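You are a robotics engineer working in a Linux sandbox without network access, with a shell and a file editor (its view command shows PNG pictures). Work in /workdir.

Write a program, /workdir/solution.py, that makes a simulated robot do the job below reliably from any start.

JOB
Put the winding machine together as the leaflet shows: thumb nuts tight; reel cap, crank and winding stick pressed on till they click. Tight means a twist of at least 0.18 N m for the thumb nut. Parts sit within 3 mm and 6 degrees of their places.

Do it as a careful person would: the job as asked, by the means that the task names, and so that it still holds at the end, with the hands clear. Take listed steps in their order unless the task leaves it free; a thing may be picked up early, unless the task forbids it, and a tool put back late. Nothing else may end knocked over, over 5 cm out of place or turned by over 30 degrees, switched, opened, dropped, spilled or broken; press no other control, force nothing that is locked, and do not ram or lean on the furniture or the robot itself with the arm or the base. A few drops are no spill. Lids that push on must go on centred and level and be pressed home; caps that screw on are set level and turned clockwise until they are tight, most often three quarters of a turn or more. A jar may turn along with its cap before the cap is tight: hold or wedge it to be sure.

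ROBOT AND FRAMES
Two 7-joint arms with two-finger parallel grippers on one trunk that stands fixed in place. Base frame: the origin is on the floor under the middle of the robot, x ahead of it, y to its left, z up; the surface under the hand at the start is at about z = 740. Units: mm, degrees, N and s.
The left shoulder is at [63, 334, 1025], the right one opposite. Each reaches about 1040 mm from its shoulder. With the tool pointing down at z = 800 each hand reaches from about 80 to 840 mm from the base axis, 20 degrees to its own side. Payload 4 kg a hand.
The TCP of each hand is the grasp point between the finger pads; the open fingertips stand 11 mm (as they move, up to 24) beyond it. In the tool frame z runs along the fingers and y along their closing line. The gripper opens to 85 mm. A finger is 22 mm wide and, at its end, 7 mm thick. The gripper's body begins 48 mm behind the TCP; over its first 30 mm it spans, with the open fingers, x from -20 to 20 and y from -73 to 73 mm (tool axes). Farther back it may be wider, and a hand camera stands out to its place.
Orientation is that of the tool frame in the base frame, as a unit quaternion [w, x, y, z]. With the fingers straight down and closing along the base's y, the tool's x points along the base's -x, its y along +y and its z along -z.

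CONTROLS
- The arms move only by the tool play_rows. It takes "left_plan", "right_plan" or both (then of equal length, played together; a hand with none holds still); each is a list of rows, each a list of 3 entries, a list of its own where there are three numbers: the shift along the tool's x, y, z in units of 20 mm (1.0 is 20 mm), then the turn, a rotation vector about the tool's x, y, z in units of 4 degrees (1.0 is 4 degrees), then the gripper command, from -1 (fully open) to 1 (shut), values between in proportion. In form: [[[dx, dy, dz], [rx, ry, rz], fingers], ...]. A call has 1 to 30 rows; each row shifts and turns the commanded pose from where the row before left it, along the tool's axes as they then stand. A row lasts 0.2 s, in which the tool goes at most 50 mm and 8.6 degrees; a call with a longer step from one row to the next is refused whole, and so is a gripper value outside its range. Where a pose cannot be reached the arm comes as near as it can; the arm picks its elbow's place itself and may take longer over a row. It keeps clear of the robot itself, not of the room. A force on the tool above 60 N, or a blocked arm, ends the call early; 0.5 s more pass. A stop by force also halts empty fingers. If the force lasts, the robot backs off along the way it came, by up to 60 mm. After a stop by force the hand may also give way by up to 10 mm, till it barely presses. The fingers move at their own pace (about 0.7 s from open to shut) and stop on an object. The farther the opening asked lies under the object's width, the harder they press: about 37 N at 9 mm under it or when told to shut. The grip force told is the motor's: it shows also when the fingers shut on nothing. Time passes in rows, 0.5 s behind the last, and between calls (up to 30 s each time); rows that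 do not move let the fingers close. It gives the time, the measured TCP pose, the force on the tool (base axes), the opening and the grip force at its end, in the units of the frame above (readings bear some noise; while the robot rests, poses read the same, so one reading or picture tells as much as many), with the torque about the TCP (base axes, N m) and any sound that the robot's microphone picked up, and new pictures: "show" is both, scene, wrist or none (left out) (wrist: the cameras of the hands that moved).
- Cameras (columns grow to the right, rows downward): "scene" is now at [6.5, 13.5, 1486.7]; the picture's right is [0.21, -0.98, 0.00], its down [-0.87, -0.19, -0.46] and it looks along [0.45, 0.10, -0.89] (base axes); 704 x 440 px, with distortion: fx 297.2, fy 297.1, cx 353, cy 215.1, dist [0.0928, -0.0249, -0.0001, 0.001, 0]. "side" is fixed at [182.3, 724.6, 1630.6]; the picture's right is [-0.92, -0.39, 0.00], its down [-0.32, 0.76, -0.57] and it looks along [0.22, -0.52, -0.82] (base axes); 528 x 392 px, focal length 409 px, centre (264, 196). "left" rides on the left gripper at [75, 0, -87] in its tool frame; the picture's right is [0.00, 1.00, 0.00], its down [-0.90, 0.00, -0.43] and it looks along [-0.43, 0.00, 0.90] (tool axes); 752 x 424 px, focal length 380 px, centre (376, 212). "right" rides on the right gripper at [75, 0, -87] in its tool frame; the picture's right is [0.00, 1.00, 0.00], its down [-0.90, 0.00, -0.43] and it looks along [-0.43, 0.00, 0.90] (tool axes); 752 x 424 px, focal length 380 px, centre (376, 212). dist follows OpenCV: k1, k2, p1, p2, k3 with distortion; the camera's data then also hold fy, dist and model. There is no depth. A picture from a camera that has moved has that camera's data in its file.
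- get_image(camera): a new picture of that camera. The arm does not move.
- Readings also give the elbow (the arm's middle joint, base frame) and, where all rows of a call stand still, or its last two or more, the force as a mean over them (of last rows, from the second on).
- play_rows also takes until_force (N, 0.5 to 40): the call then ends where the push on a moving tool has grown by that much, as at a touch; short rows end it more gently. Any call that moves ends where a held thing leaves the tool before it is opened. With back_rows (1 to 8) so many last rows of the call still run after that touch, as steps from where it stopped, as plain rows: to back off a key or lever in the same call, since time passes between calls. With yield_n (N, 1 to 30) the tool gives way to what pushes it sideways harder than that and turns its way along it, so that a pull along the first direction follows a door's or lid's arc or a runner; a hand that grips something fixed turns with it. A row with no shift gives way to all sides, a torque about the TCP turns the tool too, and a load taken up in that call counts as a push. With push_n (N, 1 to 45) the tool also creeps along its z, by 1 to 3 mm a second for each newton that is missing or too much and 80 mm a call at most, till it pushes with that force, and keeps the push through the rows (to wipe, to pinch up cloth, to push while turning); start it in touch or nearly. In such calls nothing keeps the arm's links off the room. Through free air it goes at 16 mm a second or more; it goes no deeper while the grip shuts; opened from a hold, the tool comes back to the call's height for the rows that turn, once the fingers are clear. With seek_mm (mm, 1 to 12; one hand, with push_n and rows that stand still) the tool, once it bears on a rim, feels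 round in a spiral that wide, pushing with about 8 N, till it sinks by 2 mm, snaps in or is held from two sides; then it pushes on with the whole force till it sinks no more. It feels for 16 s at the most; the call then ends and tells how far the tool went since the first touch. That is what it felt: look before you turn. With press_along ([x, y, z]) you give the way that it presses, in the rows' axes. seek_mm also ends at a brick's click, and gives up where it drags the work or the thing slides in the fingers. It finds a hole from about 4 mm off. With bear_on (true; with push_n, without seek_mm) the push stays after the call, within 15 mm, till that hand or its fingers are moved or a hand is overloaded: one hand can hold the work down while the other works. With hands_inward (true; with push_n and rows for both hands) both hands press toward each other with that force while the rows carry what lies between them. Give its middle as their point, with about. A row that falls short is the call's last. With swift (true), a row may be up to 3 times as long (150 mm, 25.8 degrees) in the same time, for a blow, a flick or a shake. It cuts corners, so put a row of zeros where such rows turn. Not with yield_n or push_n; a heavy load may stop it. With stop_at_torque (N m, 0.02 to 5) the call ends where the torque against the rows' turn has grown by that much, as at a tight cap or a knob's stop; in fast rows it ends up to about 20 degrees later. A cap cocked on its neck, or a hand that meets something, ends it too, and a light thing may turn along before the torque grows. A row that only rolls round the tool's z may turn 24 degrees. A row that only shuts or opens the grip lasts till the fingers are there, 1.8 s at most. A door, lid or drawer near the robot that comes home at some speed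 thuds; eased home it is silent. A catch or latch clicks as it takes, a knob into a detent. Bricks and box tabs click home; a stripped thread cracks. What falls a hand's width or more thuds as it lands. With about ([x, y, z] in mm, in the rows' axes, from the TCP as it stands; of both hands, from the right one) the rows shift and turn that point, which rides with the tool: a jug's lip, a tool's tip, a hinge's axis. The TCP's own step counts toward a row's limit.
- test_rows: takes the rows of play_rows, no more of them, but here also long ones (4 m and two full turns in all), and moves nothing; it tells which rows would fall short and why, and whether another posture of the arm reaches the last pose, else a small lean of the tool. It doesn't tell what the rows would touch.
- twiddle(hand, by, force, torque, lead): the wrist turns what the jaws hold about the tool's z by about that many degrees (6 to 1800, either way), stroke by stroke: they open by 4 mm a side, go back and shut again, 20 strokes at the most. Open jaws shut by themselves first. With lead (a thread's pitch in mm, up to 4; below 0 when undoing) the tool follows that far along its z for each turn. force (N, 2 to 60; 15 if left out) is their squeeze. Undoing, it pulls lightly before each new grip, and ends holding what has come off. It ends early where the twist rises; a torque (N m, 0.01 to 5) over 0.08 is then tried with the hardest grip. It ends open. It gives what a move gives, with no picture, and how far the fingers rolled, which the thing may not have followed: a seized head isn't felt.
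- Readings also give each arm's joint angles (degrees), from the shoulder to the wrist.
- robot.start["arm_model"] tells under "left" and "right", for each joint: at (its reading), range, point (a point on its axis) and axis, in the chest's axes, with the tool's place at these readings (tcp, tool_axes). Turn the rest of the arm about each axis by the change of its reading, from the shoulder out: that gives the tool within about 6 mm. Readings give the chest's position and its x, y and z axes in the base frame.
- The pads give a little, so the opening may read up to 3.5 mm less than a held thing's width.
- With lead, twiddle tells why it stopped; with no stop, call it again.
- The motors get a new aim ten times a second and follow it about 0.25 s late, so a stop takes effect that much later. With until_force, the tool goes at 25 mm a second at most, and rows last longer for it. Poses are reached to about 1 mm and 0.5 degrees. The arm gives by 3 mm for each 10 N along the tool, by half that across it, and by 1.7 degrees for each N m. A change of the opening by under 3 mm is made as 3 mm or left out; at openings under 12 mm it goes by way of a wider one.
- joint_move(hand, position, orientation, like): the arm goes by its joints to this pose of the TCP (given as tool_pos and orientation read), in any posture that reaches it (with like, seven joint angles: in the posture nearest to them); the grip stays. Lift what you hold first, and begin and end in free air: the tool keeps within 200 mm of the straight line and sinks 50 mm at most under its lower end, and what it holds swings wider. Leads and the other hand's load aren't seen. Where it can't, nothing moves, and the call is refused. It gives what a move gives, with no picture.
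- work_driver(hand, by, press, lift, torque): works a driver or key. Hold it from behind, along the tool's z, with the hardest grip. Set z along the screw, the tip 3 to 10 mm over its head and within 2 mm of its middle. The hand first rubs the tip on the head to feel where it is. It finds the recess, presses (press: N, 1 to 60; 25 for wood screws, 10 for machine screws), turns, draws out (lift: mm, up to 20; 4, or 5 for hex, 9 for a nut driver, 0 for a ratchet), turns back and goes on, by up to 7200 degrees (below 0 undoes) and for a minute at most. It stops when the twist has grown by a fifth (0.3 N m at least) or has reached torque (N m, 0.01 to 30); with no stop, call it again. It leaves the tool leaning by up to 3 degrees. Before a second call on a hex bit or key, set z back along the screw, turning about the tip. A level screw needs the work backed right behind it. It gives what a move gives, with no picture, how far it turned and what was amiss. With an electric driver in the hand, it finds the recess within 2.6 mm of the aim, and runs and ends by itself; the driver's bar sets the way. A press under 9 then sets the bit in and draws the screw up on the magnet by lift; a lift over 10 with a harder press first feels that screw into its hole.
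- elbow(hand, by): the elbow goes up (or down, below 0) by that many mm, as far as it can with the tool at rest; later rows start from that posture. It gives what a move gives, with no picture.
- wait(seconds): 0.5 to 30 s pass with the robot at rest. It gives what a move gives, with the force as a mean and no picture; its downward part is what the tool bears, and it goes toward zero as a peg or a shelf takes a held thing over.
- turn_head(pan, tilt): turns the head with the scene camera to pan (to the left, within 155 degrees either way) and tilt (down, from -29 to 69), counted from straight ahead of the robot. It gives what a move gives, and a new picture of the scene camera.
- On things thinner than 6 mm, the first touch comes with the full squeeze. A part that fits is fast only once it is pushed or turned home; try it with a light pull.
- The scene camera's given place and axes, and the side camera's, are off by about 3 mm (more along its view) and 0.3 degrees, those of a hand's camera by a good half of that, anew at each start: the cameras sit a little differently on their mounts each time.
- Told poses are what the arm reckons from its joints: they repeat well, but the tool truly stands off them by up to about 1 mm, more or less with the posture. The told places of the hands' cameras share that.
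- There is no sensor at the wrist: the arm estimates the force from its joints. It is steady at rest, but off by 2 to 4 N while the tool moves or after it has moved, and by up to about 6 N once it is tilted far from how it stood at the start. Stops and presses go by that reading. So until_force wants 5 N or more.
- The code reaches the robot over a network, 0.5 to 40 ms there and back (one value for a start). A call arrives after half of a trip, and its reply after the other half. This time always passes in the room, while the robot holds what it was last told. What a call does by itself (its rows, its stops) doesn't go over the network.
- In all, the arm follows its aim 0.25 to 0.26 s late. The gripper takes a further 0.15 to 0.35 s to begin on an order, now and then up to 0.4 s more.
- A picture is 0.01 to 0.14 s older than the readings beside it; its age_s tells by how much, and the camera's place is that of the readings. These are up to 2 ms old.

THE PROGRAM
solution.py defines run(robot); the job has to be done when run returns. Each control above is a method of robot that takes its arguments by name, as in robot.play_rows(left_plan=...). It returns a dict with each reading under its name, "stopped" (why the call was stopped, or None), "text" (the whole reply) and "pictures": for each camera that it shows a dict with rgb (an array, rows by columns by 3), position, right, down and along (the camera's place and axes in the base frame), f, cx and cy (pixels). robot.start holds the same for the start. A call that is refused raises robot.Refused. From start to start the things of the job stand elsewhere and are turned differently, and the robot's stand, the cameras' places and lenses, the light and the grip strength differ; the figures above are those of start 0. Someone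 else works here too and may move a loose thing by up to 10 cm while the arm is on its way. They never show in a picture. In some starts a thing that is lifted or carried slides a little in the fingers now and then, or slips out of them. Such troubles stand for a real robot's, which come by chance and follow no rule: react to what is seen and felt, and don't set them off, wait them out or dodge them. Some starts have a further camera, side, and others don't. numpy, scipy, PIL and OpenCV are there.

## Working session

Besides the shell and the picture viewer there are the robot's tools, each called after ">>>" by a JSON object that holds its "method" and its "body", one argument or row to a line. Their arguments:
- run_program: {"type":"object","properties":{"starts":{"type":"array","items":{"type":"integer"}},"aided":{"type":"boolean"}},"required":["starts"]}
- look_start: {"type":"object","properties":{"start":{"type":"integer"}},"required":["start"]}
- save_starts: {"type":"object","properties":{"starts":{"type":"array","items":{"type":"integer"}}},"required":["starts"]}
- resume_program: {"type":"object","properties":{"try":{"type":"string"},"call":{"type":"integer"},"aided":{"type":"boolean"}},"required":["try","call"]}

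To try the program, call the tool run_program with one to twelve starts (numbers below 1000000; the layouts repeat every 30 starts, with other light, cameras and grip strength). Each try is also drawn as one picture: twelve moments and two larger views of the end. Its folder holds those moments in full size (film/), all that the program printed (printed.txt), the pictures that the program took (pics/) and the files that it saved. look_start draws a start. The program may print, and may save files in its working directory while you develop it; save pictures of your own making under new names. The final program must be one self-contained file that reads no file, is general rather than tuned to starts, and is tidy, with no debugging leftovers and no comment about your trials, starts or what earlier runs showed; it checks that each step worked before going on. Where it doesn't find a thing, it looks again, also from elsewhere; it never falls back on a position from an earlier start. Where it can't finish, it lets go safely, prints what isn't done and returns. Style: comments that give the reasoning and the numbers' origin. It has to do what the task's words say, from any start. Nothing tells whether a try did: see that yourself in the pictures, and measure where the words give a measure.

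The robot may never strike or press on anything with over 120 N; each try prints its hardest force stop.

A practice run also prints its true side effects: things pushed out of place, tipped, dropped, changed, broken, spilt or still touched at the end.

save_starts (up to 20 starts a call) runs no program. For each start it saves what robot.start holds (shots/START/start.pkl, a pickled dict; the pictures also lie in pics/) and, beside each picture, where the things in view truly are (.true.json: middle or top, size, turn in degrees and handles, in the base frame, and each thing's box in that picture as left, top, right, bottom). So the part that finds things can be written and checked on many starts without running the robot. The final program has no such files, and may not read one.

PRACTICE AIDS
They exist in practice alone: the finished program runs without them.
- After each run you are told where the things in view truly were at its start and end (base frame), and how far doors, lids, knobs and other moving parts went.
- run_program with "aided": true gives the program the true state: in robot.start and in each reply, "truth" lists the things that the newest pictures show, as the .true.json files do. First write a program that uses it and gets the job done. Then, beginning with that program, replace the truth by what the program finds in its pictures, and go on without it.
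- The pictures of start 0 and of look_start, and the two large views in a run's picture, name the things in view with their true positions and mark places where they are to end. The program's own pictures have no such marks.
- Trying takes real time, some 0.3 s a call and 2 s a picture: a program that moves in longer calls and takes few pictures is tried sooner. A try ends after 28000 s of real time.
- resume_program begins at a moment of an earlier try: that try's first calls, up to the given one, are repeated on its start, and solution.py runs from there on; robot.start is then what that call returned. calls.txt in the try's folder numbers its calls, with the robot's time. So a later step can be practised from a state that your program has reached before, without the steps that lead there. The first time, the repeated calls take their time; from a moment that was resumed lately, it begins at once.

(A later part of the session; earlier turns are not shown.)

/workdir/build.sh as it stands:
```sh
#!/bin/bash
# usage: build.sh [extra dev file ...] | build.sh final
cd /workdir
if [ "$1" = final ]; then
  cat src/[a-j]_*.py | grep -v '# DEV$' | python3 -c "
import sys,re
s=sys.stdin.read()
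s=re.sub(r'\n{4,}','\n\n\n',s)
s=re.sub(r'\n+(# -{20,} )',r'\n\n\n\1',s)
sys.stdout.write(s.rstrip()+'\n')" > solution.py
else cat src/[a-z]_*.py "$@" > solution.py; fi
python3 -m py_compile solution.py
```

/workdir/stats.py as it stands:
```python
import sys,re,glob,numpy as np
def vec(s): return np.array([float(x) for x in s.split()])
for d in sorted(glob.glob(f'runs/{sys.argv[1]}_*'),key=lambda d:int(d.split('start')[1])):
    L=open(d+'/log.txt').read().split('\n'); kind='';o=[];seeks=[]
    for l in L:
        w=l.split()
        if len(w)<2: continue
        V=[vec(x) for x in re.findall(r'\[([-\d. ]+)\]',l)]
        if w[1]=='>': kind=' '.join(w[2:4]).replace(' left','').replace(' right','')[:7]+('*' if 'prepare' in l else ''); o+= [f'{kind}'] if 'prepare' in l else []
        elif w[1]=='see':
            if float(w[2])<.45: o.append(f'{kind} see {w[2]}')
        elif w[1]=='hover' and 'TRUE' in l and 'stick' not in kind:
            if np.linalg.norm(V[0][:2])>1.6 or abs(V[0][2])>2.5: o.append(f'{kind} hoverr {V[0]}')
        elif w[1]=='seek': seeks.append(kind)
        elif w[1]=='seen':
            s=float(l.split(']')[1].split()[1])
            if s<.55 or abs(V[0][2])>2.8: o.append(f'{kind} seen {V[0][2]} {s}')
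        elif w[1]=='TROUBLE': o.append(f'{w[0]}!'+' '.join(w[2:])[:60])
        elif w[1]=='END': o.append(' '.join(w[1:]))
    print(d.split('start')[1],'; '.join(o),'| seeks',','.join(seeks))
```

>>> {"method": "run_program", "body": {
  "starts": [181,183,188,191,194,195,196,197,198,205,207,222],
  "aided": true
}}

```text
start 181: the simulator could not run this start; take another

start 183: the program ran to its end; ended at 1627 s after 623 calls; force stops 0; side effects: none; picture: runs/018_start183/film.png
truly, at the start (base frame, mm): drive wheel middle [628.0, -471.0, 768.0], turned -87.0 degrees; idler wheel middle [623.0, -391.0, 752.0], turned -87.0 degrees; spindle wheel middle [620.0, -321.0, 768.0], turned -87.0 degrees; spacer sleeve middle [616.0, 385.0, 750.0], turned 97.0 degrees; spacer sleeve middle [759.0, 128.0, 755.0], turned -88.0 degrees; bridge bar middle [714.0, -391.0, 761.0], turned -87.0 degrees; tension disc middle [692.0, 186.0, 749.0], turned -88.0 degrees; tension disc middle [694.0, 126.0, 749.0], turned -88.0 degrees; tension spring middle [634.0, 124.0, 753.0], turned -88.0 degrees; strip reel middle [734.0, 277.0, 758.0], turned -88.0 degrees; guide roller middle [588.0, 366.0, 750.0], turned -178.0 degrees; thumb nut middle [562.0, 242.0, 752.0], turned 151.0 degrees; thumb nut middle [572.0, 182.0, 752.0], turned -88.0 degrees; thumb nut middle [574.0, 122.0, 752.0], turned -88.0 degrees; reel cap middle [654.0, 274.0, 753.0], turned -88.0 degrees; hand crank middle [517.0, -419.0, 754.0], turned 18.0 degrees
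truly, at the end (base frame, mm): drive wheel middle [708.0, -165.0, 777.0], turned -88.0 degrees; idler wheel middle [707.0, -118.0, 760.0], turned -87.0 degrees; spindle wheel middle [708.0, -86.0, 776.0], turned -86.0 degrees; spacer sleeve middle [707.0, -212.0, 760.0], turned 126.0 degrees; spacer sleeve middle [707.0, -39.0, 760.0], turned -82.0 degrees; bridge bar middle [707.0, -125.0, 774.0], turned -90.0 degrees; tension disc middle [639.0, -54.0, 762.0], turned -88.0 degrees; tension disc middle [640.0, -55.0, 754.0], turned -88.0 degrees; strip reel middle [653.0, 16.0, 763.0], turned -84.0 degrees; guide roller middle [635.0, -120.0, 762.0], turned -124.0 degrees; thumb nut middle [639.0, -55.0, 788.0], turned 140.0 degrees; thumb nut middle [707.0, -212.0, 785.0], turned -100.0 degrees; thumb nut middle [707.0, -40.0, 785.0], turned -98.0 degrees; reel cap middle [652.0, 15.0, 786.0], turned -87.0 degrees; hand crank middle [708.0, -182.0, 808.0], turned -90.0 degrees; winding stick middle [708.0, -86.0, 823.0], turned -86.0 degrees
Trying again: the sleeve is not where it was seen.
END 17 1627.2 wall 4558

start 188: the program ran to its end; ended at 1560 s after 554 calls; force stops 0; side effects: none; picture: runs/018_start188/film.png
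truly, at the start (base frame, mm): drive wheel middle [478.0, -293.0, 768.0], turned -103.0 degrees; idler wheel middle [377.0, -301.0, 752.0], turned 175.0 degrees; spindle wheel middle [512.0, -147.0, 768.0], turned -103.0 degrees; spacer sleeve middle [583.0, 383.0, 755.0], turned -90.0 degrees; spacer sleeve middle [583.0, 323.0, 755.0], turned -90.0 degrees; bridge bar middle [582.0, -241.0, 761.0], turned -103.0 degrees; tension disc middle [579.0, 575.0, 744.0], turned 164.0 degrees; tension disc middle [518.0, 323.0, 749.0], turned -90.0 degrees; tension spring middle [458.0, 324.0, 753.0], turned -90.0 degrees; strip reel middle [512.0, 578.0, 753.0], turned 128.0 degrees; guide roller middle [395.0, 563.0, 750.0], turned 176.0 degrees; thumb nut middle [398.0, 444.0, 752.0], turned -90.0 degrees; thumb nut middle [398.0, 384.0, 752.0], turned -90.0 degrees; thumb nut middle [398.0, 324.0, 752.0], turned -90.0 degrees; reel cap middle [397.0, 503.0, 753.0], turned 93.0 degrees; hand crank middle [397.0, -203.0, 754.0], turned -31.0 degrees
truly, at the end (base frame, mm): drive wheel middle [557.0, 34.0, 777.0], turned -104.0 degrees; idler wheel middle [557.0, 82.0, 760.0], turned -175.0 degrees; spindle wheel middle [557.0, 114.0, 776.0], turned -104.0 degrees; spacer sleeve middle [557.0, 160.0, 760.0], turned -90.0 degrees; spacer sleeve middle [557.0, -12.0, 760.0], turned -90.0 degrees; bridge bar middle [557.0, 73.0, 774.0], turned -90.0 degrees; tension disc middle [490.0, 145.0, 762.0], turned 165.0 degrees; tension disc middle [489.0, 146.0, 754.0], turned -90.0 degrees; strip reel middle [502.0, 216.0, 763.0], turned 128.0 degrees; guide roller middle [485.0, 81.0, 762.0], turned 169.0 degrees; thumb nut middle [557.0, -12.0, 785.0], turned -103.0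 degrees; thumb nut middle [489.0, 145.0, 788.0], turned -102.0 degrees; thumb nut middle [557.0, 160.0, 785.0], turned -102.0 degrees; reel cap middle [502.0, 215.0, 786.0], turned 92.0 degrees; hand crank middle [557.0, 17.0, 808.0], turned -89.0 degrees; winding stick middle [557.0, 113.0, 823.0], turned -104.0 degrees
Trying again: the crank is not where it was seen.
END 17 1559.5 wall 4427

start 191: the program ran to its end; ended at 1580 s after 596 calls; force stops 0; side effects: none; picture: runs/018_start191/film.png
truly, at the start (base frame, mm): drive wheel middle [632.0, -459.0, 768.0], turned -92.0 degrees; idler wheel middle [635.0, -379.0, 752.0], turned -92.0 degrees; spindle wheel middle [637.0, -310.0, 768.0], turned -92.0 degrees; spacer sleeve middle [732.0, 190.0, 755.0], turned -90.0 degrees; spacer sleeve middle [732.0, 130.0, 755.0], turned -90.0 degrees; bridge bar middle [724.0, -388.0, 761.0], turned -92.0 degrees; tension disc middle [667.0, 190.0, 749.0], turned -90.0 degrees; tension disc middle [667.0, 130.0, 749.0], turned -90.0 degrees; tension spring middle [607.0, 130.0, 753.0], turned -90.0 degrees; strip reel middle [712.0, 280.0, 758.0], turned -90.0 degrees; guide roller middle [761.0, 367.0, 752.0], turned 96.0 degrees; thumb nut middle [547.0, 250.0, 752.0], turned -90.0 degrees; thumb nut middle [534.0, 179.0, 752.0], turned -126.0 degrees; thumb nut middle [547.0, 130.0, 752.0], turned -90.0 degrees; reel cap middle [619.0, 369.0, 748.0], turned -173.0 degrees; hand crank middle [518.0, -405.0, 754.0], turned 96.0 degrees
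truly, at the end (base frame, mm): drive wheel middle [708.0, -165.0, 777.0], turned -97.0 degrees; idler wheel middle [708.0, -117.0, 760.0], turned -92.0 degrees; spindle wheel middle [707.0, -86.0, 776.0], turned -100.0 degrees; spacer sleeve middle [708.0, -212.0, 760.0], turned -90.0 degrees; spacer sleeve middle [707.0, -40.0, 760.0], turned -90.0 degrees; bridge bar middle [707.0, -125.0, 774.0], turned -90.0 degrees; tension disc middle [639.0, -54.0, 762.0], turned -90.0 degrees; tension disc middle [639.0, -55.0, 754.0], turned -90.0 degrees; tension spring middle [639.0, -55.0, 774.0], turned -66.0 degrees; strip reel middle [652.0, 16.0, 763.0], turned -90.0 degrees; guide roller middle [635.0, -119.0, 762.0], turned 96.0 degrees; thumb nut middle [639.0, -55.0, 788.0], turned -103.0 degrees; thumb nut middle [707.0, -212.0, 785.0], turned -137.0 degrees; thumb nut middle [707.0, -40.0, 785.0], turned -108.0 degrees; reel cap middle [652.0, 15.0, 786.0], turned -173.0 degrees; hand crank middle [708.0, -182.0, 808.0], turned -90.0 degrees
END 17 1579.7 wall 4693

start 194: the program ran to its end; ended at 1607 s after 589 calls; force stops 0; side effects: none; picture: runs/018_start194/film.png
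truly, at the start (base frame, mm): drive wheel middle [525.0, -486.0, 768.0], turned -97.0 degrees; idler wheel middle [534.0, -407.0, 752.0], turned -97.0 degrees; spindle wheel middle [543.0, -337.0, 768.0], turned -97.0 degrees; spacer sleeve middle [671.0, 367.0, 750.0], turned 57.0 degrees; spacer sleeve middle [632.0, 130.0, 755.0], turned -90.0 degrees; bridge bar middle [623.0, -422.0, 761.0], turned -97.0 degrees; tension disc middle [567.0, 190.0, 749.0], turned -90.0 degrees; tension disc middle [567.0, 130.0, 749.0], turned -90.0 degrees; tension spring middle [507.0, 130.0, 753.0], turned -90.0 degrees; strip reel middle [519.0, 369.0, 753.0], turned 165.0 degrees; guide roller middle [507.0, 190.0, 757.0], turned -90.0 degrees; thumb nut middle [419.0, 180.0, 752.0], turned -48.0 degrees; thumb nut middle [617.0, 373.0, 747.0], turned -77.0 degrees; thumb nut middle [447.0, 130.0, 752.0], turned -90.0 degrees; reel cap middle [418.0, 301.0, 753.0], turned -118.0 degrees; hand crank middle [411.0, -483.0, 754.0], turned -113.0 degrees
truly, at the end (base frame, mm): drive wheel middle [607.0, -166.0, 777.0], turned -98.0 degrees; idler wheel middle [606.0, -118.0, 760.0], turned -97.0 degrees; spindle wheel middle [607.0, -86.0, 776.0], turned -97.0 degrees; spacer sleeve middle [606.0, -211.0, 760.0], turned 61.0 degrees; spacer sleeve middle [607.0, -40.0, 760.0], turned -90.0 degrees; bridge bar middle [606.0, -125.0, 774.0], turned -90.0 degrees; tension disc middle [538.0, -54.0, 762.0], turned -90.0 degrees; tension disc middle [540.0, -55.0, 754.0], turned -91.0 degrees; strip reel middle [552.0, 15.0, 763.0], turned 165.0 degrees; guide roller middle [535.0, -120.0, 762.0], turned -100.0 degrees; thumb nut middle [607.0, -40.0, 785.0], turned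 -153.0 degrees; thumb nut middle [539.0, -55.0, 788.0], turned -88.0 degrees; thumb nut middle [607.0, -212.0, 785.0], turned -85.0 degrees; reel cap middle [552.0, 15.0, 786.0], turned 150.0 degrees; hand crank middle [607.0, -183.0, 808.0], turned -90.0 degrees; winding stick middle [607.0, -86.0, 823.0], turned -98.0 degrees
Trying again: the thumb nut is not where it was seen.
END 17 1606.5 wall 4711

start 195: the program ran to its end; ended at 1556 s after 569 calls; force stops 0; side effects: none; picture: runs/018_start195/film.png
truly, at the start (base frame, mm): drive wheel middle [539.0, -448.0, 768.0], turned -93.0 degrees; idler wheel middle [542.0, -368.0, 752.0], turned -93.0 degrees; spindle wheel middle [545.0, -298.0, 768.0], turned -93.0 degrees; spacer sleeve middle [674.0, 389.0, 750.0], turned 122.0 degrees; spacer sleeve middle [637.0, 170.0, 755.0], turned -92.0 degrees; bridge bar middle [632.0, -377.0, 761.0], turned -93.0 degrees; tension disc middle [574.0, 233.0, 749.0], turned -92.0 degrees; tension disc middle [572.0, 173.0, 749.0], turned -92.0 degrees; tension spring middle [512.0, 176.0, 753.0], turned -92.0 degrees; strip reel middle [623.0, 321.0, 758.0], turned -92.0 degrees; guide roller middle [447.0, 370.0, 757.0], turned 154.0 degrees; thumb nut middle [596.0, 432.0, 747.0], turned 112.0 degrees; thumb nut middle [454.0, 238.0, 752.0], turned -92.0 degrees; thumb nut middle [452.0, 178.0, 752.0], turned -92.0 degrees; reel cap middle [518.0, 413.0, 748.0], turned -28.0 degrees; hand crank middle [441.0, -447.0, 754.0], turned 35.0 degrees
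truly, at the end (base frame, mm): drive wheel middle [607.0, -115.0, 777.0], turned -93.0 degrees; idler wheel middle [607.0, -68.0, 760.0], turned -92.0 degrees; spindle wheel middle [607.0, -37.0, 776.0], turned -93.0 degrees; spacer sleeve middle [607.0, -161.0, 760.0], turned 83.0 degrees; spacer sleeve middle [607.0, 10.0, 760.0], turned -93.0 degrees; bridge bar middle [607.0, -77.0, 774.0], turned -90.0 degrees; tension disc middle [539.0, -5.0, 762.0], turned -93.0 degrees; tension disc middle [539.0, -6.0, 754.0], turned -93.0 degrees; strip reel middle [551.0, 65.0, 763.0], turned -93.0 degrees; guide roller middle [535.0, -70.0, 762.0], turned 153.0 degrees; thumb nut middle [607.0, 10.0, 785.0], turned 97.0 degrees; thumb nut middle [539.0, -5.0, 788.0], turned -109.0 degrees; thumb nut middle [607.0, -162.0, 785.0], turned -107.0 degrees; reel cap middle [552.0, 65.0, 786.0], turned -28.0 degrees; hand crank middle [608.0, -132.0, 808.0], turned -89.0 degrees; winding stick middle [607.0, -37.0, 823.0], turned -93.0 degrees
Trying again: the bridge bar lies a little otherwise than it was seen.
END 17 1555.9 wall 4679

start 196: the program ran to its end; ended at 1457 s after 508 calls; force stops 0; side effects: none; picture: runs/018_start196/film.png
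truly, at the start (base frame, mm): drive wheel middle [490.0, -385.0, 768.0], turned -95.0 degrees; idler wheel middle [497.0, -305.0, 752.0], turned -95.0 degrees; spindle wheel middle [502.0, -235.0, 768.0], turned -95.0 degrees; spacer sleeve middle [399.0, 388.0, 755.0], turned 46.0 degrees; spacer sleeve middle [582.0, 230.0, 755.0], turned -90.0 degrees; bridge bar middle [586.0, -317.0, 761.0], turned -95.0 degrees; tension disc middle [517.0, 290.0, 749.0], turned -90.0 degrees; tension disc middle [517.0, 230.0, 749.0], turned -90.0 degrees; tension spring middle [457.0, 230.0, 753.0], turned -90.0 degrees; strip reel middle [562.0, 468.0, 753.0], turned 180.0 degrees; guide roller middle [457.0, 290.0, 757.0], turned -90.0 degrees; thumb nut middle [436.0, 480.0, 747.0], turned 59.0 degrees; thumb nut middle [387.0, 286.0, 752.0], turned -31.0 degrees; thumb nut middle [397.0, 230.0, 752.0], turned -90.0 degrees; reel cap middle [508.0, 474.0, 748.0], turned 98.0 degrees; hand crank middle [405.0, -319.0, 763.0], turned -95.0 degrees
truly, at the end (base frame, mm): drive wheel middle [557.0, -65.0, 777.0], turned -95.0 degrees; idler wheel middle [557.0, -17.0, 760.0], turned -95.0 degrees; spindle wheel middle [557.0, 14.0, 776.0], turned -99.0 degrees; spacer sleeve middle [557.0, -112.0, 760.0], turned 46.0 degrees; spacer sleeve middle [556.0, 60.0, 760.0], turned -90.0 degrees; bridge bar middle [556.0, -27.0, 774.0], turned -90.0 degrees; tension disc middle [489.0, 45.0, 762.0], turned -90.0 degrees; tension disc middle [489.0, 46.0, 754.0], turned -90.0 degrees; strip reel middle [502.0, 115.0, 763.0], turned -180.0 degrees; guide roller middle [485.0, -19.0, 762.0], turned -91.0 degrees; thumb nut middle [489.0, 45.0, 788.0], turned 48.0 degrees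; thumb nut middle [557.0, -112.0, 785.0], turned -44.0 degrees; thumb nut middle [557.0, 60.0, 785.0], turned -102.0 degrees; reel cap middle [502.0, 115.0, 786.0], turned 98.0 degrees; hand crank middle [557.0, -82.0, 808.0], turned -91.0 degrees; winding stick middle [557.0, 14.0, 823.0], turned -95.0 degrees
END 17 1457.4 wall 4348

start 197: the program ran to its end; ended at 1566 s after 572 calls; force stops 0; side effects: none; picture: runs/018_start197/film.png
truly, at the start (base frame, mm): drive wheel middle [458.0, -349.0, 763.0], turned 89.0 degrees; idler wheel middle [484.0, -174.0, 752.0], turned -89.0 degrees; spindle wheel middle [482.0, -104.0, 768.0], turned -89.0 degrees; spacer sleeve middle [587.0, 379.0, 755.0], turned -89.0 degrees; spacer sleeve middle [587.0, 319.0, 755.0], turned -89.0 degrees; bridge bar middle [574.0, -177.0, 761.0], turned -89.0 degrees; tension disc middle [522.0, 378.0, 749.0], turned -89.0 degrees; tension disc middle [522.0, 318.0, 749.0], turned -89.0 degrees; tension spring middle [462.0, 317.0, 753.0], turned -89.0 degrees; strip reel middle [415.0, 582.0, 753.0], turned -129.0 degrees; guide roller middle [462.0, 377.0, 757.0], turned -89.0 degrees; thumb nut middle [393.0, 509.0, 752.0], turned -51.0 degrees; thumb nut middle [395.0, 394.0, 752.0], turned -170.0 degrees; thumb nut middle [402.0, 317.0, 752.0], turned -89.0 degrees; reel cap middle [406.0, 447.0, 753.0], turned -5.0 degrees; hand crank middle [376.0, -248.0, 755.0], turned 62.0 degrees
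truly, at the end (base frame, mm): drive wheel middle [556.0, 35.0, 777.0], turned 88.0 degrees; idler wheel middle [556.0, 82.0, 760.0], turned -89.0 degrees; spindle wheel middle [557.0, 114.0, 776.0], turned -89.0 degrees; spacer sleeve middle [557.0, -13.0, 760.0], turned -89.0 degrees; spacer sleeve middle [556.0, 160.0, 760.0], turned -89.0 degrees; bridge bar middle [557.0, 74.0, 774.0], turned -90.0 degrees; tension disc middle [489.0, 145.0, 762.0], turned -90.0 degrees; tension disc middle [489.0, 146.0, 754.0], turned -89.0 degrees; tension spring middle [489.0, 146.0, 774.0], turned -115.0 degrees; strip reel middle [501.0, 215.0, 763.0], turned -129.0 degrees; guide roller middle [485.0, 80.0, 762.0], turned -74.0 degrees; thumb nut middle [557.0, 160.0, 785.0], turned -64.0 degrees; thumb nut middle [489.0, 145.0, 788.0], turned 179.0 degrees; thumb nut middle [557.0, -12.0, 785.0], turned -103.0 degrees; reel cap middle [502.0, 215.0, 786.0], turned -5.0 degrees; hand crank middle [557.0, 17.0, 808.0], turned -89.0 degrees
END 17 1566.3 wall 4614

start 198: the program ran to its end; ended at 1683 s after 659 calls; force stops 0; side effects: none; picture: runs/018_start198/film.png
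truly, at the start (base frame, mm): drive wheel middle [642.0, -415.0, 768.0], turned -90.0 degrees; idler wheel middle [522.0, -415.0, 752.0], turned -161.0 degrees; spindle wheel middle [642.0, -265.0, 768.0], turned -90.0 degrees; spacer sleeve middle [732.0, 240.0, 755.0], turned -90.0 degrees; spacer sleeve middle [732.0, 180.0, 755.0], turned -90.0 degrees; bridge bar middle [732.0, -340.0, 761.0], turned -90.0 degrees; tension disc middle [667.0, 240.0, 749.0], turned -90.0 degrees; tension disc middle [667.0, 180.0, 749.0], turned -90.0 degrees; tension spring middle [607.0, 180.0, 753.0], turned -90.0 degrees; strip reel middle [736.0, 427.0, 753.0], turned 124.0 degrees; guide roller middle [521.0, 414.0, 752.0], turned -141.0 degrees; thumb nut middle [519.0, 324.0, 752.0], turned 89.0 degrees; thumb nut middle [543.0, 267.0, 752.0], turned -167.0 degrees; thumb nut middle [547.0, 180.0, 752.0], turned -90.0 degrees; reel cap middle [653.0, 429.0, 748.0], turned 153.0 degrees; hand crank middle [604.0, -498.0, 749.0], turned 162.0 degrees
truly, at the end (base frame, mm): drive wheel middle [706.0, -116.0, 777.0], turned -89.0 degrees; idler wheel middle [706.0, -68.0, 760.0], turned -77.0 degrees; spindle wheel middle [706.0, -37.0, 776.0], turned -90.0 degrees; spacer sleeve middle [706.0, 9.0, 760.0], turned -90.0 degrees; spacer sleeve middle [705.0, -162.0, 760.0], turned -109.0 degrees; bridge bar middle [706.0, -77.0, 774.0], turned -90.0 degrees; tension disc middle [638.0, -4.0, 762.0], turned -98.0 degrees; tension disc middle [638.0, -5.0, 754.0], turned -90.0 degrees; tension spring middle [639.0, -6.0, 774.0], turned -67.0 degrees; strip reel middle [652.0, 65.0, 763.0], turned 123.0 degrees; guide roller middle [634.0, -70.0, 762.0], turned -142.0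 degrees; thumb nut middle [705.0, -162.0, 785.0], turned -6.0 degrees; thumb nut middle [638.0, -5.0, 788.0], turned -179.0 degrees; thumb nut middle [706.0, 10.0, 785.0], turned -101.0 degrees; reel cap middle [652.0, 65.0, 786.0], turned 152.0 degrees; hand crank middle [706.0, -133.0, 808.0], turned -89.0 degrees
Trying again: the left arm was stopped on its way (stopped in row 14 (left hand): the held thing left the tool; the commanded pose is now the measured one).
Trying again: the disc slipped out of the fingers.
END 17 1682.7 wall 5024

start 205: the program ran to its end; ended at 1466 s after 522 calls; force stops 0; side effects: none; picture: runs/018_start205/film.png
truly, at the start (base frame, mm): drive wheel middle [478.0, -312.0, 768.0], turned -99.0 degrees; idler wheel middle [490.0, -233.0, 752.0], turned -99.0 degrees; spindle wheel middle [501.0, -164.0, 768.0], turned -99.0 degrees; spacer sleeve middle [393.0, 485.0, 755.0], turned -117.0 degrees; spacer sleeve middle [582.0, 330.0, 755.0], turned -90.0 degrees; bridge bar middle [578.0, -252.0, 761.0], turned -99.0 degrees; tension disc middle [517.0, 390.0, 749.0], turned -90.0 degrees; tension disc middle [517.0, 330.0, 749.0], turned -90.0 degrees; tension spring middle [457.0, 330.0, 753.0], turned -90.0 degrees; strip reel middle [598.0, 577.0, 753.0], turned 32.0 degrees; guide roller middle [399.0, 440.0, 757.0], turned 159.0 degrees; thumb nut middle [369.0, 569.0, 747.0], turned -36.0 degrees; thumb nut middle [482.0, 576.0, 747.0], turned 110.0 degrees; thumb nut middle [397.0, 330.0, 752.0], turned -90.0 degrees; reel cap middle [482.0, 480.0, 753.0], turned -90.0 degrees; hand crank middle [398.0, -241.0, 763.0], turned -99.0 degrees
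truly, at the end (base frame, mm): drive wheel middle [557.0, 34.0, 777.0], turned -100.0 degrees; idler wheel middle [557.0, 82.0, 760.0], turned -99.0 degrees; spindle wheel middle [557.0, 113.0, 776.0], turned -100.0 degrees; spacer sleeve middle [558.0, -12.0, 760.0], turned -117.0 degrees; spacer sleeve middle [557.0, 160.0, 760.0], turned -90.0 degrees; bridge bar middle [557.0, 74.0, 774.0], turned -90.0 degrees; tension disc middle [490.0, 145.0, 762.0], turned -91.0 degrees; tension disc middle [489.0, 146.0, 754.0], turned -83.0 degrees; tension spring middle [489.0, 146.0, 774.0], turned -46.0 degrees; strip reel middle [502.0, 216.0, 763.0], turned 33.0 degrees; guide roller middle [485.0, 81.0, 762.0], turned 159.0 degrees; thumb nut middle [489.0, 145.0, 788.0], turned -45.0 degrees; thumb nut middle [557.0, -12.0, 785.0], turned 98.0 degrees; thumb nut middle [557.0, 160.0, 785.0], turned -101.0 degrees; reel cap middle [502.0, 215.0, 786.0], turned -90.0 degrees; hand crank middle [557.0, 17.0, 808.0], turned -90.0 degrees
Trying again: the sleeve is not where it was seen.
END 17 1465.8 wall 4327

start 207: the program ran to its end; ended at 1488 s after 536 calls; force stops 0; side effects: none; picture: runs/018_start207/film.png
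truly, at the start (base frame, mm): drive wheel middle [531.0, -297.0, 768.0], turned -100.0 degrees; idler wheel middle [411.0, -298.0, 752.0], turned -57.0 degrees; spindle wheel middle [558.0, -150.0, 768.0], turned -100.0 degrees; spacer sleeve middle [632.0, 390.0, 755.0], turned -90.0 degrees; spacer sleeve middle [632.0, 330.0, 755.0], turned -90.0 degrees; bridge bar middle [633.0, -240.0, 761.0], turned -100.0 degrees; tension disc middle [567.0, 390.0, 749.0], turned -90.0 degrees; tension disc middle [567.0, 330.0, 749.0], turned -90.0 degrees; tension spring middle [507.0, 330.0, 753.0], turned -90.0 degrees; strip reel middle [612.0, 480.0, 758.0], turned -90.0 degrees; guide roller middle [665.0, 585.0, 752.0], turned -164.0 degrees; thumb nut middle [582.0, 562.0, 747.0], turned -175.0 degrees; thumb nut middle [433.0, 403.0, 752.0], turned -98.0 degrees; thumb nut middle [447.0, 330.0, 752.0], turned -90.0 degrees; reel cap middle [425.0, 580.0, 748.0], turned 86.0 degrees; hand crank middle [453.0, -224.0, 763.0], turned -100.0 degrees
truly, at the end (base frame, mm): drive wheel middle [607.0, 35.0, 777.0], turned -100.0 degrees; idler wheel middle [607.0, 83.0, 760.0], turned -56.0 degrees; spindle wheel middle [607.0, 114.0, 776.0], turned -101.0 degrees; spacer sleeve middle [607.0, 160.0, 760.0], turned -91.0 degrees; spacer sleeve middle [607.0, -12.0, 760.0], turned -89.0 degrees; bridge bar middle [606.0, 74.0, 774.0], turned -90.0 degrees; tension disc middle [539.0, 145.0, 762.0], turned -90.0 degrees; tension disc middle [539.0, 145.0, 754.0], turned -90.0 degrees; tension spring middle [539.0, 145.0, 774.0], turned -106.0 degrees; strip reel middle [552.0, 215.0, 763.0], turned -89.0 degrees; guide roller middle [535.0, 80.0, 762.0], turned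 -164.0 degrees; thumb nut middle [607.0, 160.0, 785.0], turned 177.0 degrees; thumb nut middle [539.0, 145.0, 788.0], turned -109.0 degrees; thumb nut middle [607.0, -12.0, 785.0], turned -102.0 degrees; reel cap middle [552.0, 215.0, 786.0], turned 86.0 degrees; hand crank middle [607.0, 18.0, 808.0], turned -89.0 degrees
Trying again: the thumb nut is not where it was seen.
END 17 1487.5 wall 4522

start 222: the program ran to its end; ended at 1497 s after 553 calls; force stops 0; side effects: none; picture: runs/018_start222/film.png
truly, at the start (base frame, mm): drive wheel middle [434.0, -435.0, 768.0], turned -93.0 degrees; idler wheel middle [326.0, -343.0, 752.0], turned -141.0 degrees; spindle wheel middle [443.0, -286.0, 768.0], turned -93.0 degrees; spacer sleeve middle [327.0, 260.0, 755.0], turned 83.0 degrees; spacer sleeve middle [532.0, 180.0, 755.0], turned -90.0 degrees; bridge bar middle [528.0, -366.0, 761.0], turned -93.0 degrees; tension disc middle [467.0, 240.0, 749.0], turned -90.0 degrees; tension disc middle [467.0, 180.0, 749.0], turned -90.0 degrees; tension spring middle [407.0, 180.0, 753.0], turned -90.0 degrees; strip reel middle [570.0, 431.0, 753.0], turned 149.0 degrees; guide roller middle [483.0, 420.0, 752.0], turned 113.0 degrees; thumb nut middle [328.0, 336.0, 752.0], turned -144.0 degrees; thumb nut middle [369.0, 418.0, 747.0], turned -83.0 degrees; thumb nut middle [347.0, 180.0, 752.0], turned -90.0 degrees; reel cap middle [432.0, 330.0, 753.0], turned -90.0 degrees; hand crank middle [328.0, -422.0, 754.0], turned 43.0 degrees
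truly, at the end (base frame, mm): drive wheel middle [507.0, -116.0, 777.0], turned -94.0 degrees; idler wheel middle [507.0, -68.0, 760.0], turned -65.0 degrees; spindle wheel middle [507.0, -37.0, 776.0], turned -94.0 degrees; spacer sleeve middle [507.0, -162.0, 760.0], turned 23.0 degrees; spacer sleeve middle [507.0, 10.0, 760.0], turned -90.0 degrees; bridge bar middle [506.0, -75.0, 774.0], turned -90.0 degrees; tension disc middle [439.0, -5.0, 762.0], turned -90.0 degrees; tension disc middle [439.0, -6.0, 754.0], turned -90.0 degrees; tension spring middle [439.0, -6.0, 774.0], turned -90.0 degrees; strip reel middle [453.0, 65.0, 763.0], turned 149.0 degrees; guide roller middle [435.0, -70.0, 762.0], turned 113.0 degrees; thumb nut middle [507.0, 10.0, 785.0], turned -89.0 degrees; thumb nut middle [439.0, -5.0, 788.0], turned -91.0 degrees; thumb nut middle [507.0, -162.0, 785.0], turned -101.0 degrees; reel cap middle [452.0, 65.0, 786.0], turned -90.0 degrees; hand crank middle [507.0, -133.0, 808.0], turned -90.0 degrees
END 17 1496.5 wall 4348
```

```bash
cd /workdir; cp -r src src_run018; rm -rf runs/018_start181; python3 stats.py 018 | cut -c1-330; for d in runs/018_*; do echo ${d: -3} "stick:" $(sed -n '/> stick/,$p' $d/log.txt | grep -E "  top|press " | cut -c8-42 | tr '\n' ';' | tr -s ' '); done; for d in runs/018_*; do echo ${d: -3} $(grep -E " crank (left|right) \[" $d/log.txt | awk '{print}' | sed -E 's/.*crank (left|right) \[ *([-0-9.]+).*TRUE.*\] ?(.*)/\2 \3;/') "|" $(grep "FINAL" $d/log.txt | awk '{t=$NF; if ($3=="crank"||$3=="bridge") t=$(NF-1); if (t>1) print $3,$4,t}'); done
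```

```text
183 spindle hoverr [-1.1  1.3  0.7]; idler w hoverr [-1.7  1.6  2. ]; drive w hoverr [-1.1  1.8  0.7]; sleeve*; sleeve* see 0.3; 103!the sleeve is not where it was seen; sleeve*; sleeve hoverr [-1.   2.4  2. ]; sleeve*; sleeve hoverr [-0.6  1.8  1.3]; thumb n see 0.4; thumb n hoverr [-1.3  2.1  1.2]; thumb n see 0.42; thumb n ho
188 sleeve hoverr [ 0.3 -2.4  2. ]; sleeve hoverr [-0.4 -1.8  2.6]; thumb n hoverr [-0.4 -1.6  0.6]; spring seen -1.6 0.5; roller*; crank*; crank* see 0.29; 463!the crank is not where it was seen; crank*; END 17 1559.5 | seeks sleeve
191 sleeve*; sleeve*; thumb n see 0.43; thumb n see 0.42; roller*; crank*; END 17 1579.7 | seeks bridge ,thumb n
194 sleeve*; thumb n see 0.28; 238!the thumb nut is not where it was seen; thumb n see 0.37; crank*; crank*; END 17 1606.5 | seeks sleeve,bridge ,thumb n
195 idler w see 0.41; idler w hoverr [-0.6  1.6  2.2]; sleeve*; sleeve* hoverr [ 1.1 -0.1  2.6]; sleeve see 0.42; sleeve hoverr [-1.   1.3  2.9]; 174!the bridge bar lies a little otherwise than it was seen; disc hoverr [ 1.8 -0.3  0.4]; reel hoverr [ 1.7  0.1 -0.1]; crank*; crank* hoverr [-0.8  1.6  0.5]; END 17 1555.9 | seeks s
196 sleeve see 0.41; sleeve hoverr [-1.3 -2.   2.7]; sleeve hoverr [-0.8 -2.2  3.3]; thumb n hoverr [-1.  -2.   2.3]; spring seen -2.5 0.54; thumb n hoverr [-0.8 -1.6  0.8]; cap hoverr [-1.3 -1.3  0.3]; END 17 1457.4 | seeks spindle,sleeve,sleeve,bridge 
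197 idler w hoverr [1.1 1.7 2.2]; sleeve seen -3.5 0.75; crank*; crank*; crank* hoverr [0.7 1.5 0.7]; crank hoverr [1.  1.3 0.3]; END 17 1566.3 | seeks sleeve
198 sleeve hoverr [-0.5 -1.6  2.3]; sleeve*; thumb n*; thumb n see 0.39; 347!the left arm was stopped on its way (stopped in row 14 (left; 347!the disc slipped out of the fingers; crank*; crank* hoverr [-0.3 -1.7 -0.8]; crank*; END 17 1682.7 | seeks idler w,sleeve,sleeve,thumb n
205 spindle hoverr [0.2 1.6 0.5]; idler w hoverr [-0.6  2.1  2.1]; sleeve see 0.29; 107!the sleeve is not where it was seen; END 17 1465.8 | seeks sleeve
207 idler w see 0.41; sleeve seen -3.1 0.75; thumb n*; 329!the thumb nut is not where it was seen; END 17 1487.5 | seeks bridge 
222 sleeve hoverr [-0.8 -1.8  2.4]; thumb n hoverr [-0.   1.7  0.5]; crank*; crank*; END 17 1496.5 | seeks bridge ,cap
183 stick: press 16 [-0.1 0.1 -6.1] [-2.4 -0.;press 5 [0.1 0.2 0. ] [-0.5 -0.5 5;
188 stick: press 16 [-0.8 -0.2 -5.7] [-0.8 -1.;press 5 [0.4 0.2 0.1] [-0.9 -0.8 4;
191 stick: press 16 [-0.1 0.3 -4.5] [-0.7 -5.;press 5 [0.1 0.1 0. ] [ 1.5 -4.2 4;
194 stick: press 16 [-0.4 0.3 -4.5] [-3.1 -1.;press 5 [ 0.1 -0.1 -0.1] [-1.5 -1.3;
195 stick: press 16 [ 0. -0.7 -1.1] [-4. -1.;press 5 [-0.1 0. 0. ] [-1.3 -0.7;top [0.9 0.2 3.2] [-0.7 -0.2 1.3];press 25 [-0.4 0.6 -4.6] [-1.7 1.;press 5 [-0.2 -0.7 0.3] [-1.4 1.4;
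196 stick: press 16 [-1.1 -0.1 -5.5] [-2. -2.;press 5 [0.4 0.2 0. ] [-1.9 -3.2 5;
197 stick: press 16 [-0.3 -0.4 -0.9] [-2.7 -2.;press 5 [ 0. 0. -0.1] [0. 0.6 5;top [0.3 0.7 3.7] [ 0. -0.2 2.2];press 25 [-0.1 0.7 -5. ] [-0.5 -1.;press 5 [-0.3 -0.5 0.1] [-0.2 -1.4;
198 stick: press 16 [-0.4 -0.1 -2. ] [ 0.2 -2.;press 5 [-0.5 -0.1 -0.1] [ 2.5 -1.7;top [0.4 0.3 3.4] [ 0.8 -1.4 3.2];press 25 [-1.3 -0.2 -4.7] [ 1.7 -1.;press 5 [0.4 0. 0.3] [0.4 0.8 5.6];
205 stick: press 16 [-0.5 -0.7 -4.3] [-1.3 -0.;press 5 [0.2 0.1 0.1] [-0.5 0.8 4;
207 stick: press 16 [-0.2 0.5 -3.5] [-2.5 -3.;press 5 [0.3 0.1 0.1] [-1.3 -2.1 5;top [1.4 1.1 3.2] [-1.4 -1.3 -0.8];press 25 [-0.4 0.5 -4.7] [-1.3 -1.;press 5 [ 0.2 -0.8 0.2] [-2.5 2.2;
222 stick: press 16 [-0.4 0. -5.1] [-0.6 -1.;press 5 [ 0.1 -0.3 0. ] [ 0.3 -0.2;
183 1.1 yaw=-90.0; | roller [-0.4 180
188 0.5 yaw=-89.0; | roller [-0.2 180
191 -0.4 yaw=-90.0; |
194 0.3 yaw=-90.0; |
195 2.1 tilt=2 yaw=-89.0; -0.3 yaw=-89.0; |
196 -0.3 yaw=-91.0; |
197 1.6 tilt=2 yaw=-90.0; 0.2 tilt=1 yaw=-89.0; |
198 2.5 tilt=2 yaw=-90.0; 3.8 tilt=3 yaw=-90.0; 0.8 yaw=-89.0; |
205 1. tilt=1 yaw=-90.0; |
207 -0.7 yaw=-89.0; |
222 0.3 yaw=-90.0; |
```

```bash
cd /workdir && for d in runs/018_*; do echo ${d: -3} $(grep -E "twiddle" $d/log.txt | sed -E 's/.*twiddle ([0-9.]+) .*rolled: ([0-9.]+).*strokes: [0-9]+ ?(.{0,45}).*/\1:\2\3/; s/\| stopped: the twist at the wrist rose.*/T/; s/0\.2://; s/\.0[0-9.]*$//; s/\.0T/T/' ); done; grep -h -B1 -E "  (seek|twiddle 0.2)" runs/018_*/log.txt | grep -E " down " | wc -l; for d in runs/018_*; do awk '$2==">"{k=$3} k=="thumb"&&($2=="down"||$2=="seek"){s=$0; sub(/.*(down|seek) \[/,"",s); sub(/\].*/,"",s); n=split(s,a," "); printf "%s%s ", ($2=="seek"?">":""), a[n]}' $d/log.txt; echo -n "| "; done
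```

```text
183 700 700 700 71T 0.33:30 700 700 700 70T 0.33:30 700 700 700 72T 0.33:30
188 700 700 700 70T 0.33:1T 700 700 700 70T 0.33:30 700 700 700 67T 0.33:1T
191 700 700 700 72T 0.33:2T 700 700 700 71T 0.33:1T 700 700 700 72T 0.33:1T
194 700 700 700 67T 0.33:30 700 700 700 70T 0.33:30 700 700 700 70T 0.33:30
195 700 700 700 67T 0.33:1T 700 700 700 48T 0.33:2T 700 700 700 61T 0.33:1T
196 700 700 700 69T 0.33:30 700 700 700 67T 0.33:18T 700 700 700 67T 0.33:30
197 700 700 700 70T 0.33:10T 700 700 700 70T 0.33:30 700 700 700 67T 0.33:1T
198 700 700 700 62T 0.33:1T 700 700 700 71T 0.33:30 700 700 700 72T 0.33:30
205 700 700 700 70T 0.33:30 700 700 700 142T 0.33:30 700 700 700 67T 0.33:30
207 700 700 700 67T 0.33:17T 700 700 700 67T 0.33:30 700 700 700 70T 0.33:1T
222 700 700 700 61T 0.33:30 700 700 700 61T 0.33:30 700 700 700 70T 0.33:30
56
6.9 10.2 >5.8 8. | 6.7 6.6 7.6 | 9.7 >5.3 7. 7.9 | 7.1 6.4 9. >7.4 | 7.2 10. >6.4 8.2 | 7.2 5.4 7.2 | 7.5 6.8 7.7 | 6.9 0.7 9.6 >5.3 8. | 7. 6.8 7.6 | 6.9 7.1 8.2 | 7.3 7.2 7.8 | 
```

```bash
cd /workdir && ./build.sh final && grep -n -i -E "log\(|DEV|truth|open\(|pickle|import |\b(run|runs|trial|trials|practice|layout|earlier)\b" solution.py | cut -c1-140; echo; grep -n "print(" solution.py; echo; sed -n '/^class Job/,/def check_grip/p' solution.py | sed -n '36,84p'; python3 -c "import solution; print('imports ok')"; md5sum solution.py
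```

```text
2:import math
3:from collections import Counter, namedtuple
4:from functools import cached_property, lru_cache
6:import cv2
7:import numpy as np
8:from scipy.spatial import ConvexHull
9:from scipy.spatial.transform import Rotation
256:        if name in ('spindle', 'idler', 'drive'):       # the wheels run on brass washers
461:    about a pixel; with weakest, of those that run in the worst shown direction."""
521:    logs = np.log(rgb + 4)
774:            trial = Thing(self.kind, self.pose.twisted(freedom(2, 2, 1.5, 7, 7, 7) @ jolt, self.middle))
775:            if trial.measure(views, askew=True).score > self.score + 0.01:
776:                self.pose, self.score, self.evidence = trial.pose, trial.score, trial.evidence
1131:                        merit = 1.5 * math.log(contact) - 0.15 * abs(across) - 0.01 * depth
1185:            rated.append((math.log(min(slack, 25)) - twist / 300 - tilt / 100 - across / 200, pose))
1775:def run(robot):

1755:                print(f'Trying again: {trouble}.')
1772:                print(f'Could not withdraw: {trouble}.')
1785:        print(f'Stopped: {reason}. Not done: ' + '; '.join(undone) + '.')

        raise Trouble(f'there is no room to take hold of the {kind}', things[0].middle)

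    def take(self, move):
        """Looks at the part from straight above and from where the hand will go down, then grips it."""
        bench, arm, thing, hold = self.bench, move.arm, move.thing, move.hold
        hand, before = move.start @ hold.hand, thing.pose
        lift = (top_of(thing) + 10 - hand(hold.points)[:, 2].min()) * UP
        arm.asked = hold.width + GAPE
        R = upright(hand).R
        bench.travel(arm, arm.within_reach(Pose(thing.middle + 115 * UP - 55 * R[:, 0], R)))
        views = [arm.look()]
        bench.travel(arm, hand.shifted(lift))
        views.append(arm.look())
        for view in views:
            view.blockers += [(other.model, other.pose) for other in bench.loose + bench.machine(arm)[1:]
                              if other is not thing and np.linalg.norm(other.middle - thing.middle) < 120]
        doubtful = thing.score < SURE
        there = bench.measure(thing, views).score > LIKELY and edge_support(thing.model, thing.pose, views[1:]) > 0.35
        change = thing.pose @ before.inverse()
        start = change @ move.start
        if not there:
            bench.loose.remove(thing)
            bench.mistaken += [thing] * doubtful
            raise Trouble(f'the {thing.kind} is not where it was seen', thing.middle)
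        if np.linalg.norm((start @ hold.hand).t - hand.t) > 3 or np.linalg.norm(rotvec(change.R)) > math.radians(6):
            raise Trouble(f'the {thing.kind} lies a little otherwise than it was seen')

        hand = start @ hold.hand
        arm.settle(hand.shifted(lift))
        stopped = arm.move(arm.aim.shifted(-lift), step=4, until_force=TOUCH)
        if not stopped and np.linalg.norm(arm.pose.t - hand.t) > 0.8:
            arm.settle(hand)
        bench.loose.remove(thing)
        if arm.pose.t[2] > hand.t[2] + 1.5 or arm.force[2] > TOUCH + 2:
            tips = [Pose((0, side * (arm.asked / 2 + 4), tip_reach(arm.asked))) for side in (-1, 1)]
            bench.unseen += [Thing('unseen', arm.pose @ tip, TOUCHED) for tip in tips]
            arm.move(hand.shifted(lift), step=15)
            raise Trouble(f'the fingers met something on their way to the {thing.kind}', thing.middle)
        held = arm.pose.inverse() @ start
        held.t[1] = hold.hand.inverse().t[1]        # the fingers centre it
        arm.set_opening(0)
        if not hold.width - 4 < arm.opening < hold.width + 2:
            self.let_go(arm, hold.width, lift[2])
            raise Trouble(f'the fingers did not close properly on the {thing.kind}', thing.middle)
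        arm.load = Load(thing.kind, held, hold)
        arm.move(arm.aim.shifted(lift), step=10)
        self.check_grip(arm)

    def check_grip(self, arm):
imports ok
fdb40e86cb6b47fa6ef1b3502ff82ebf  solution.py
```

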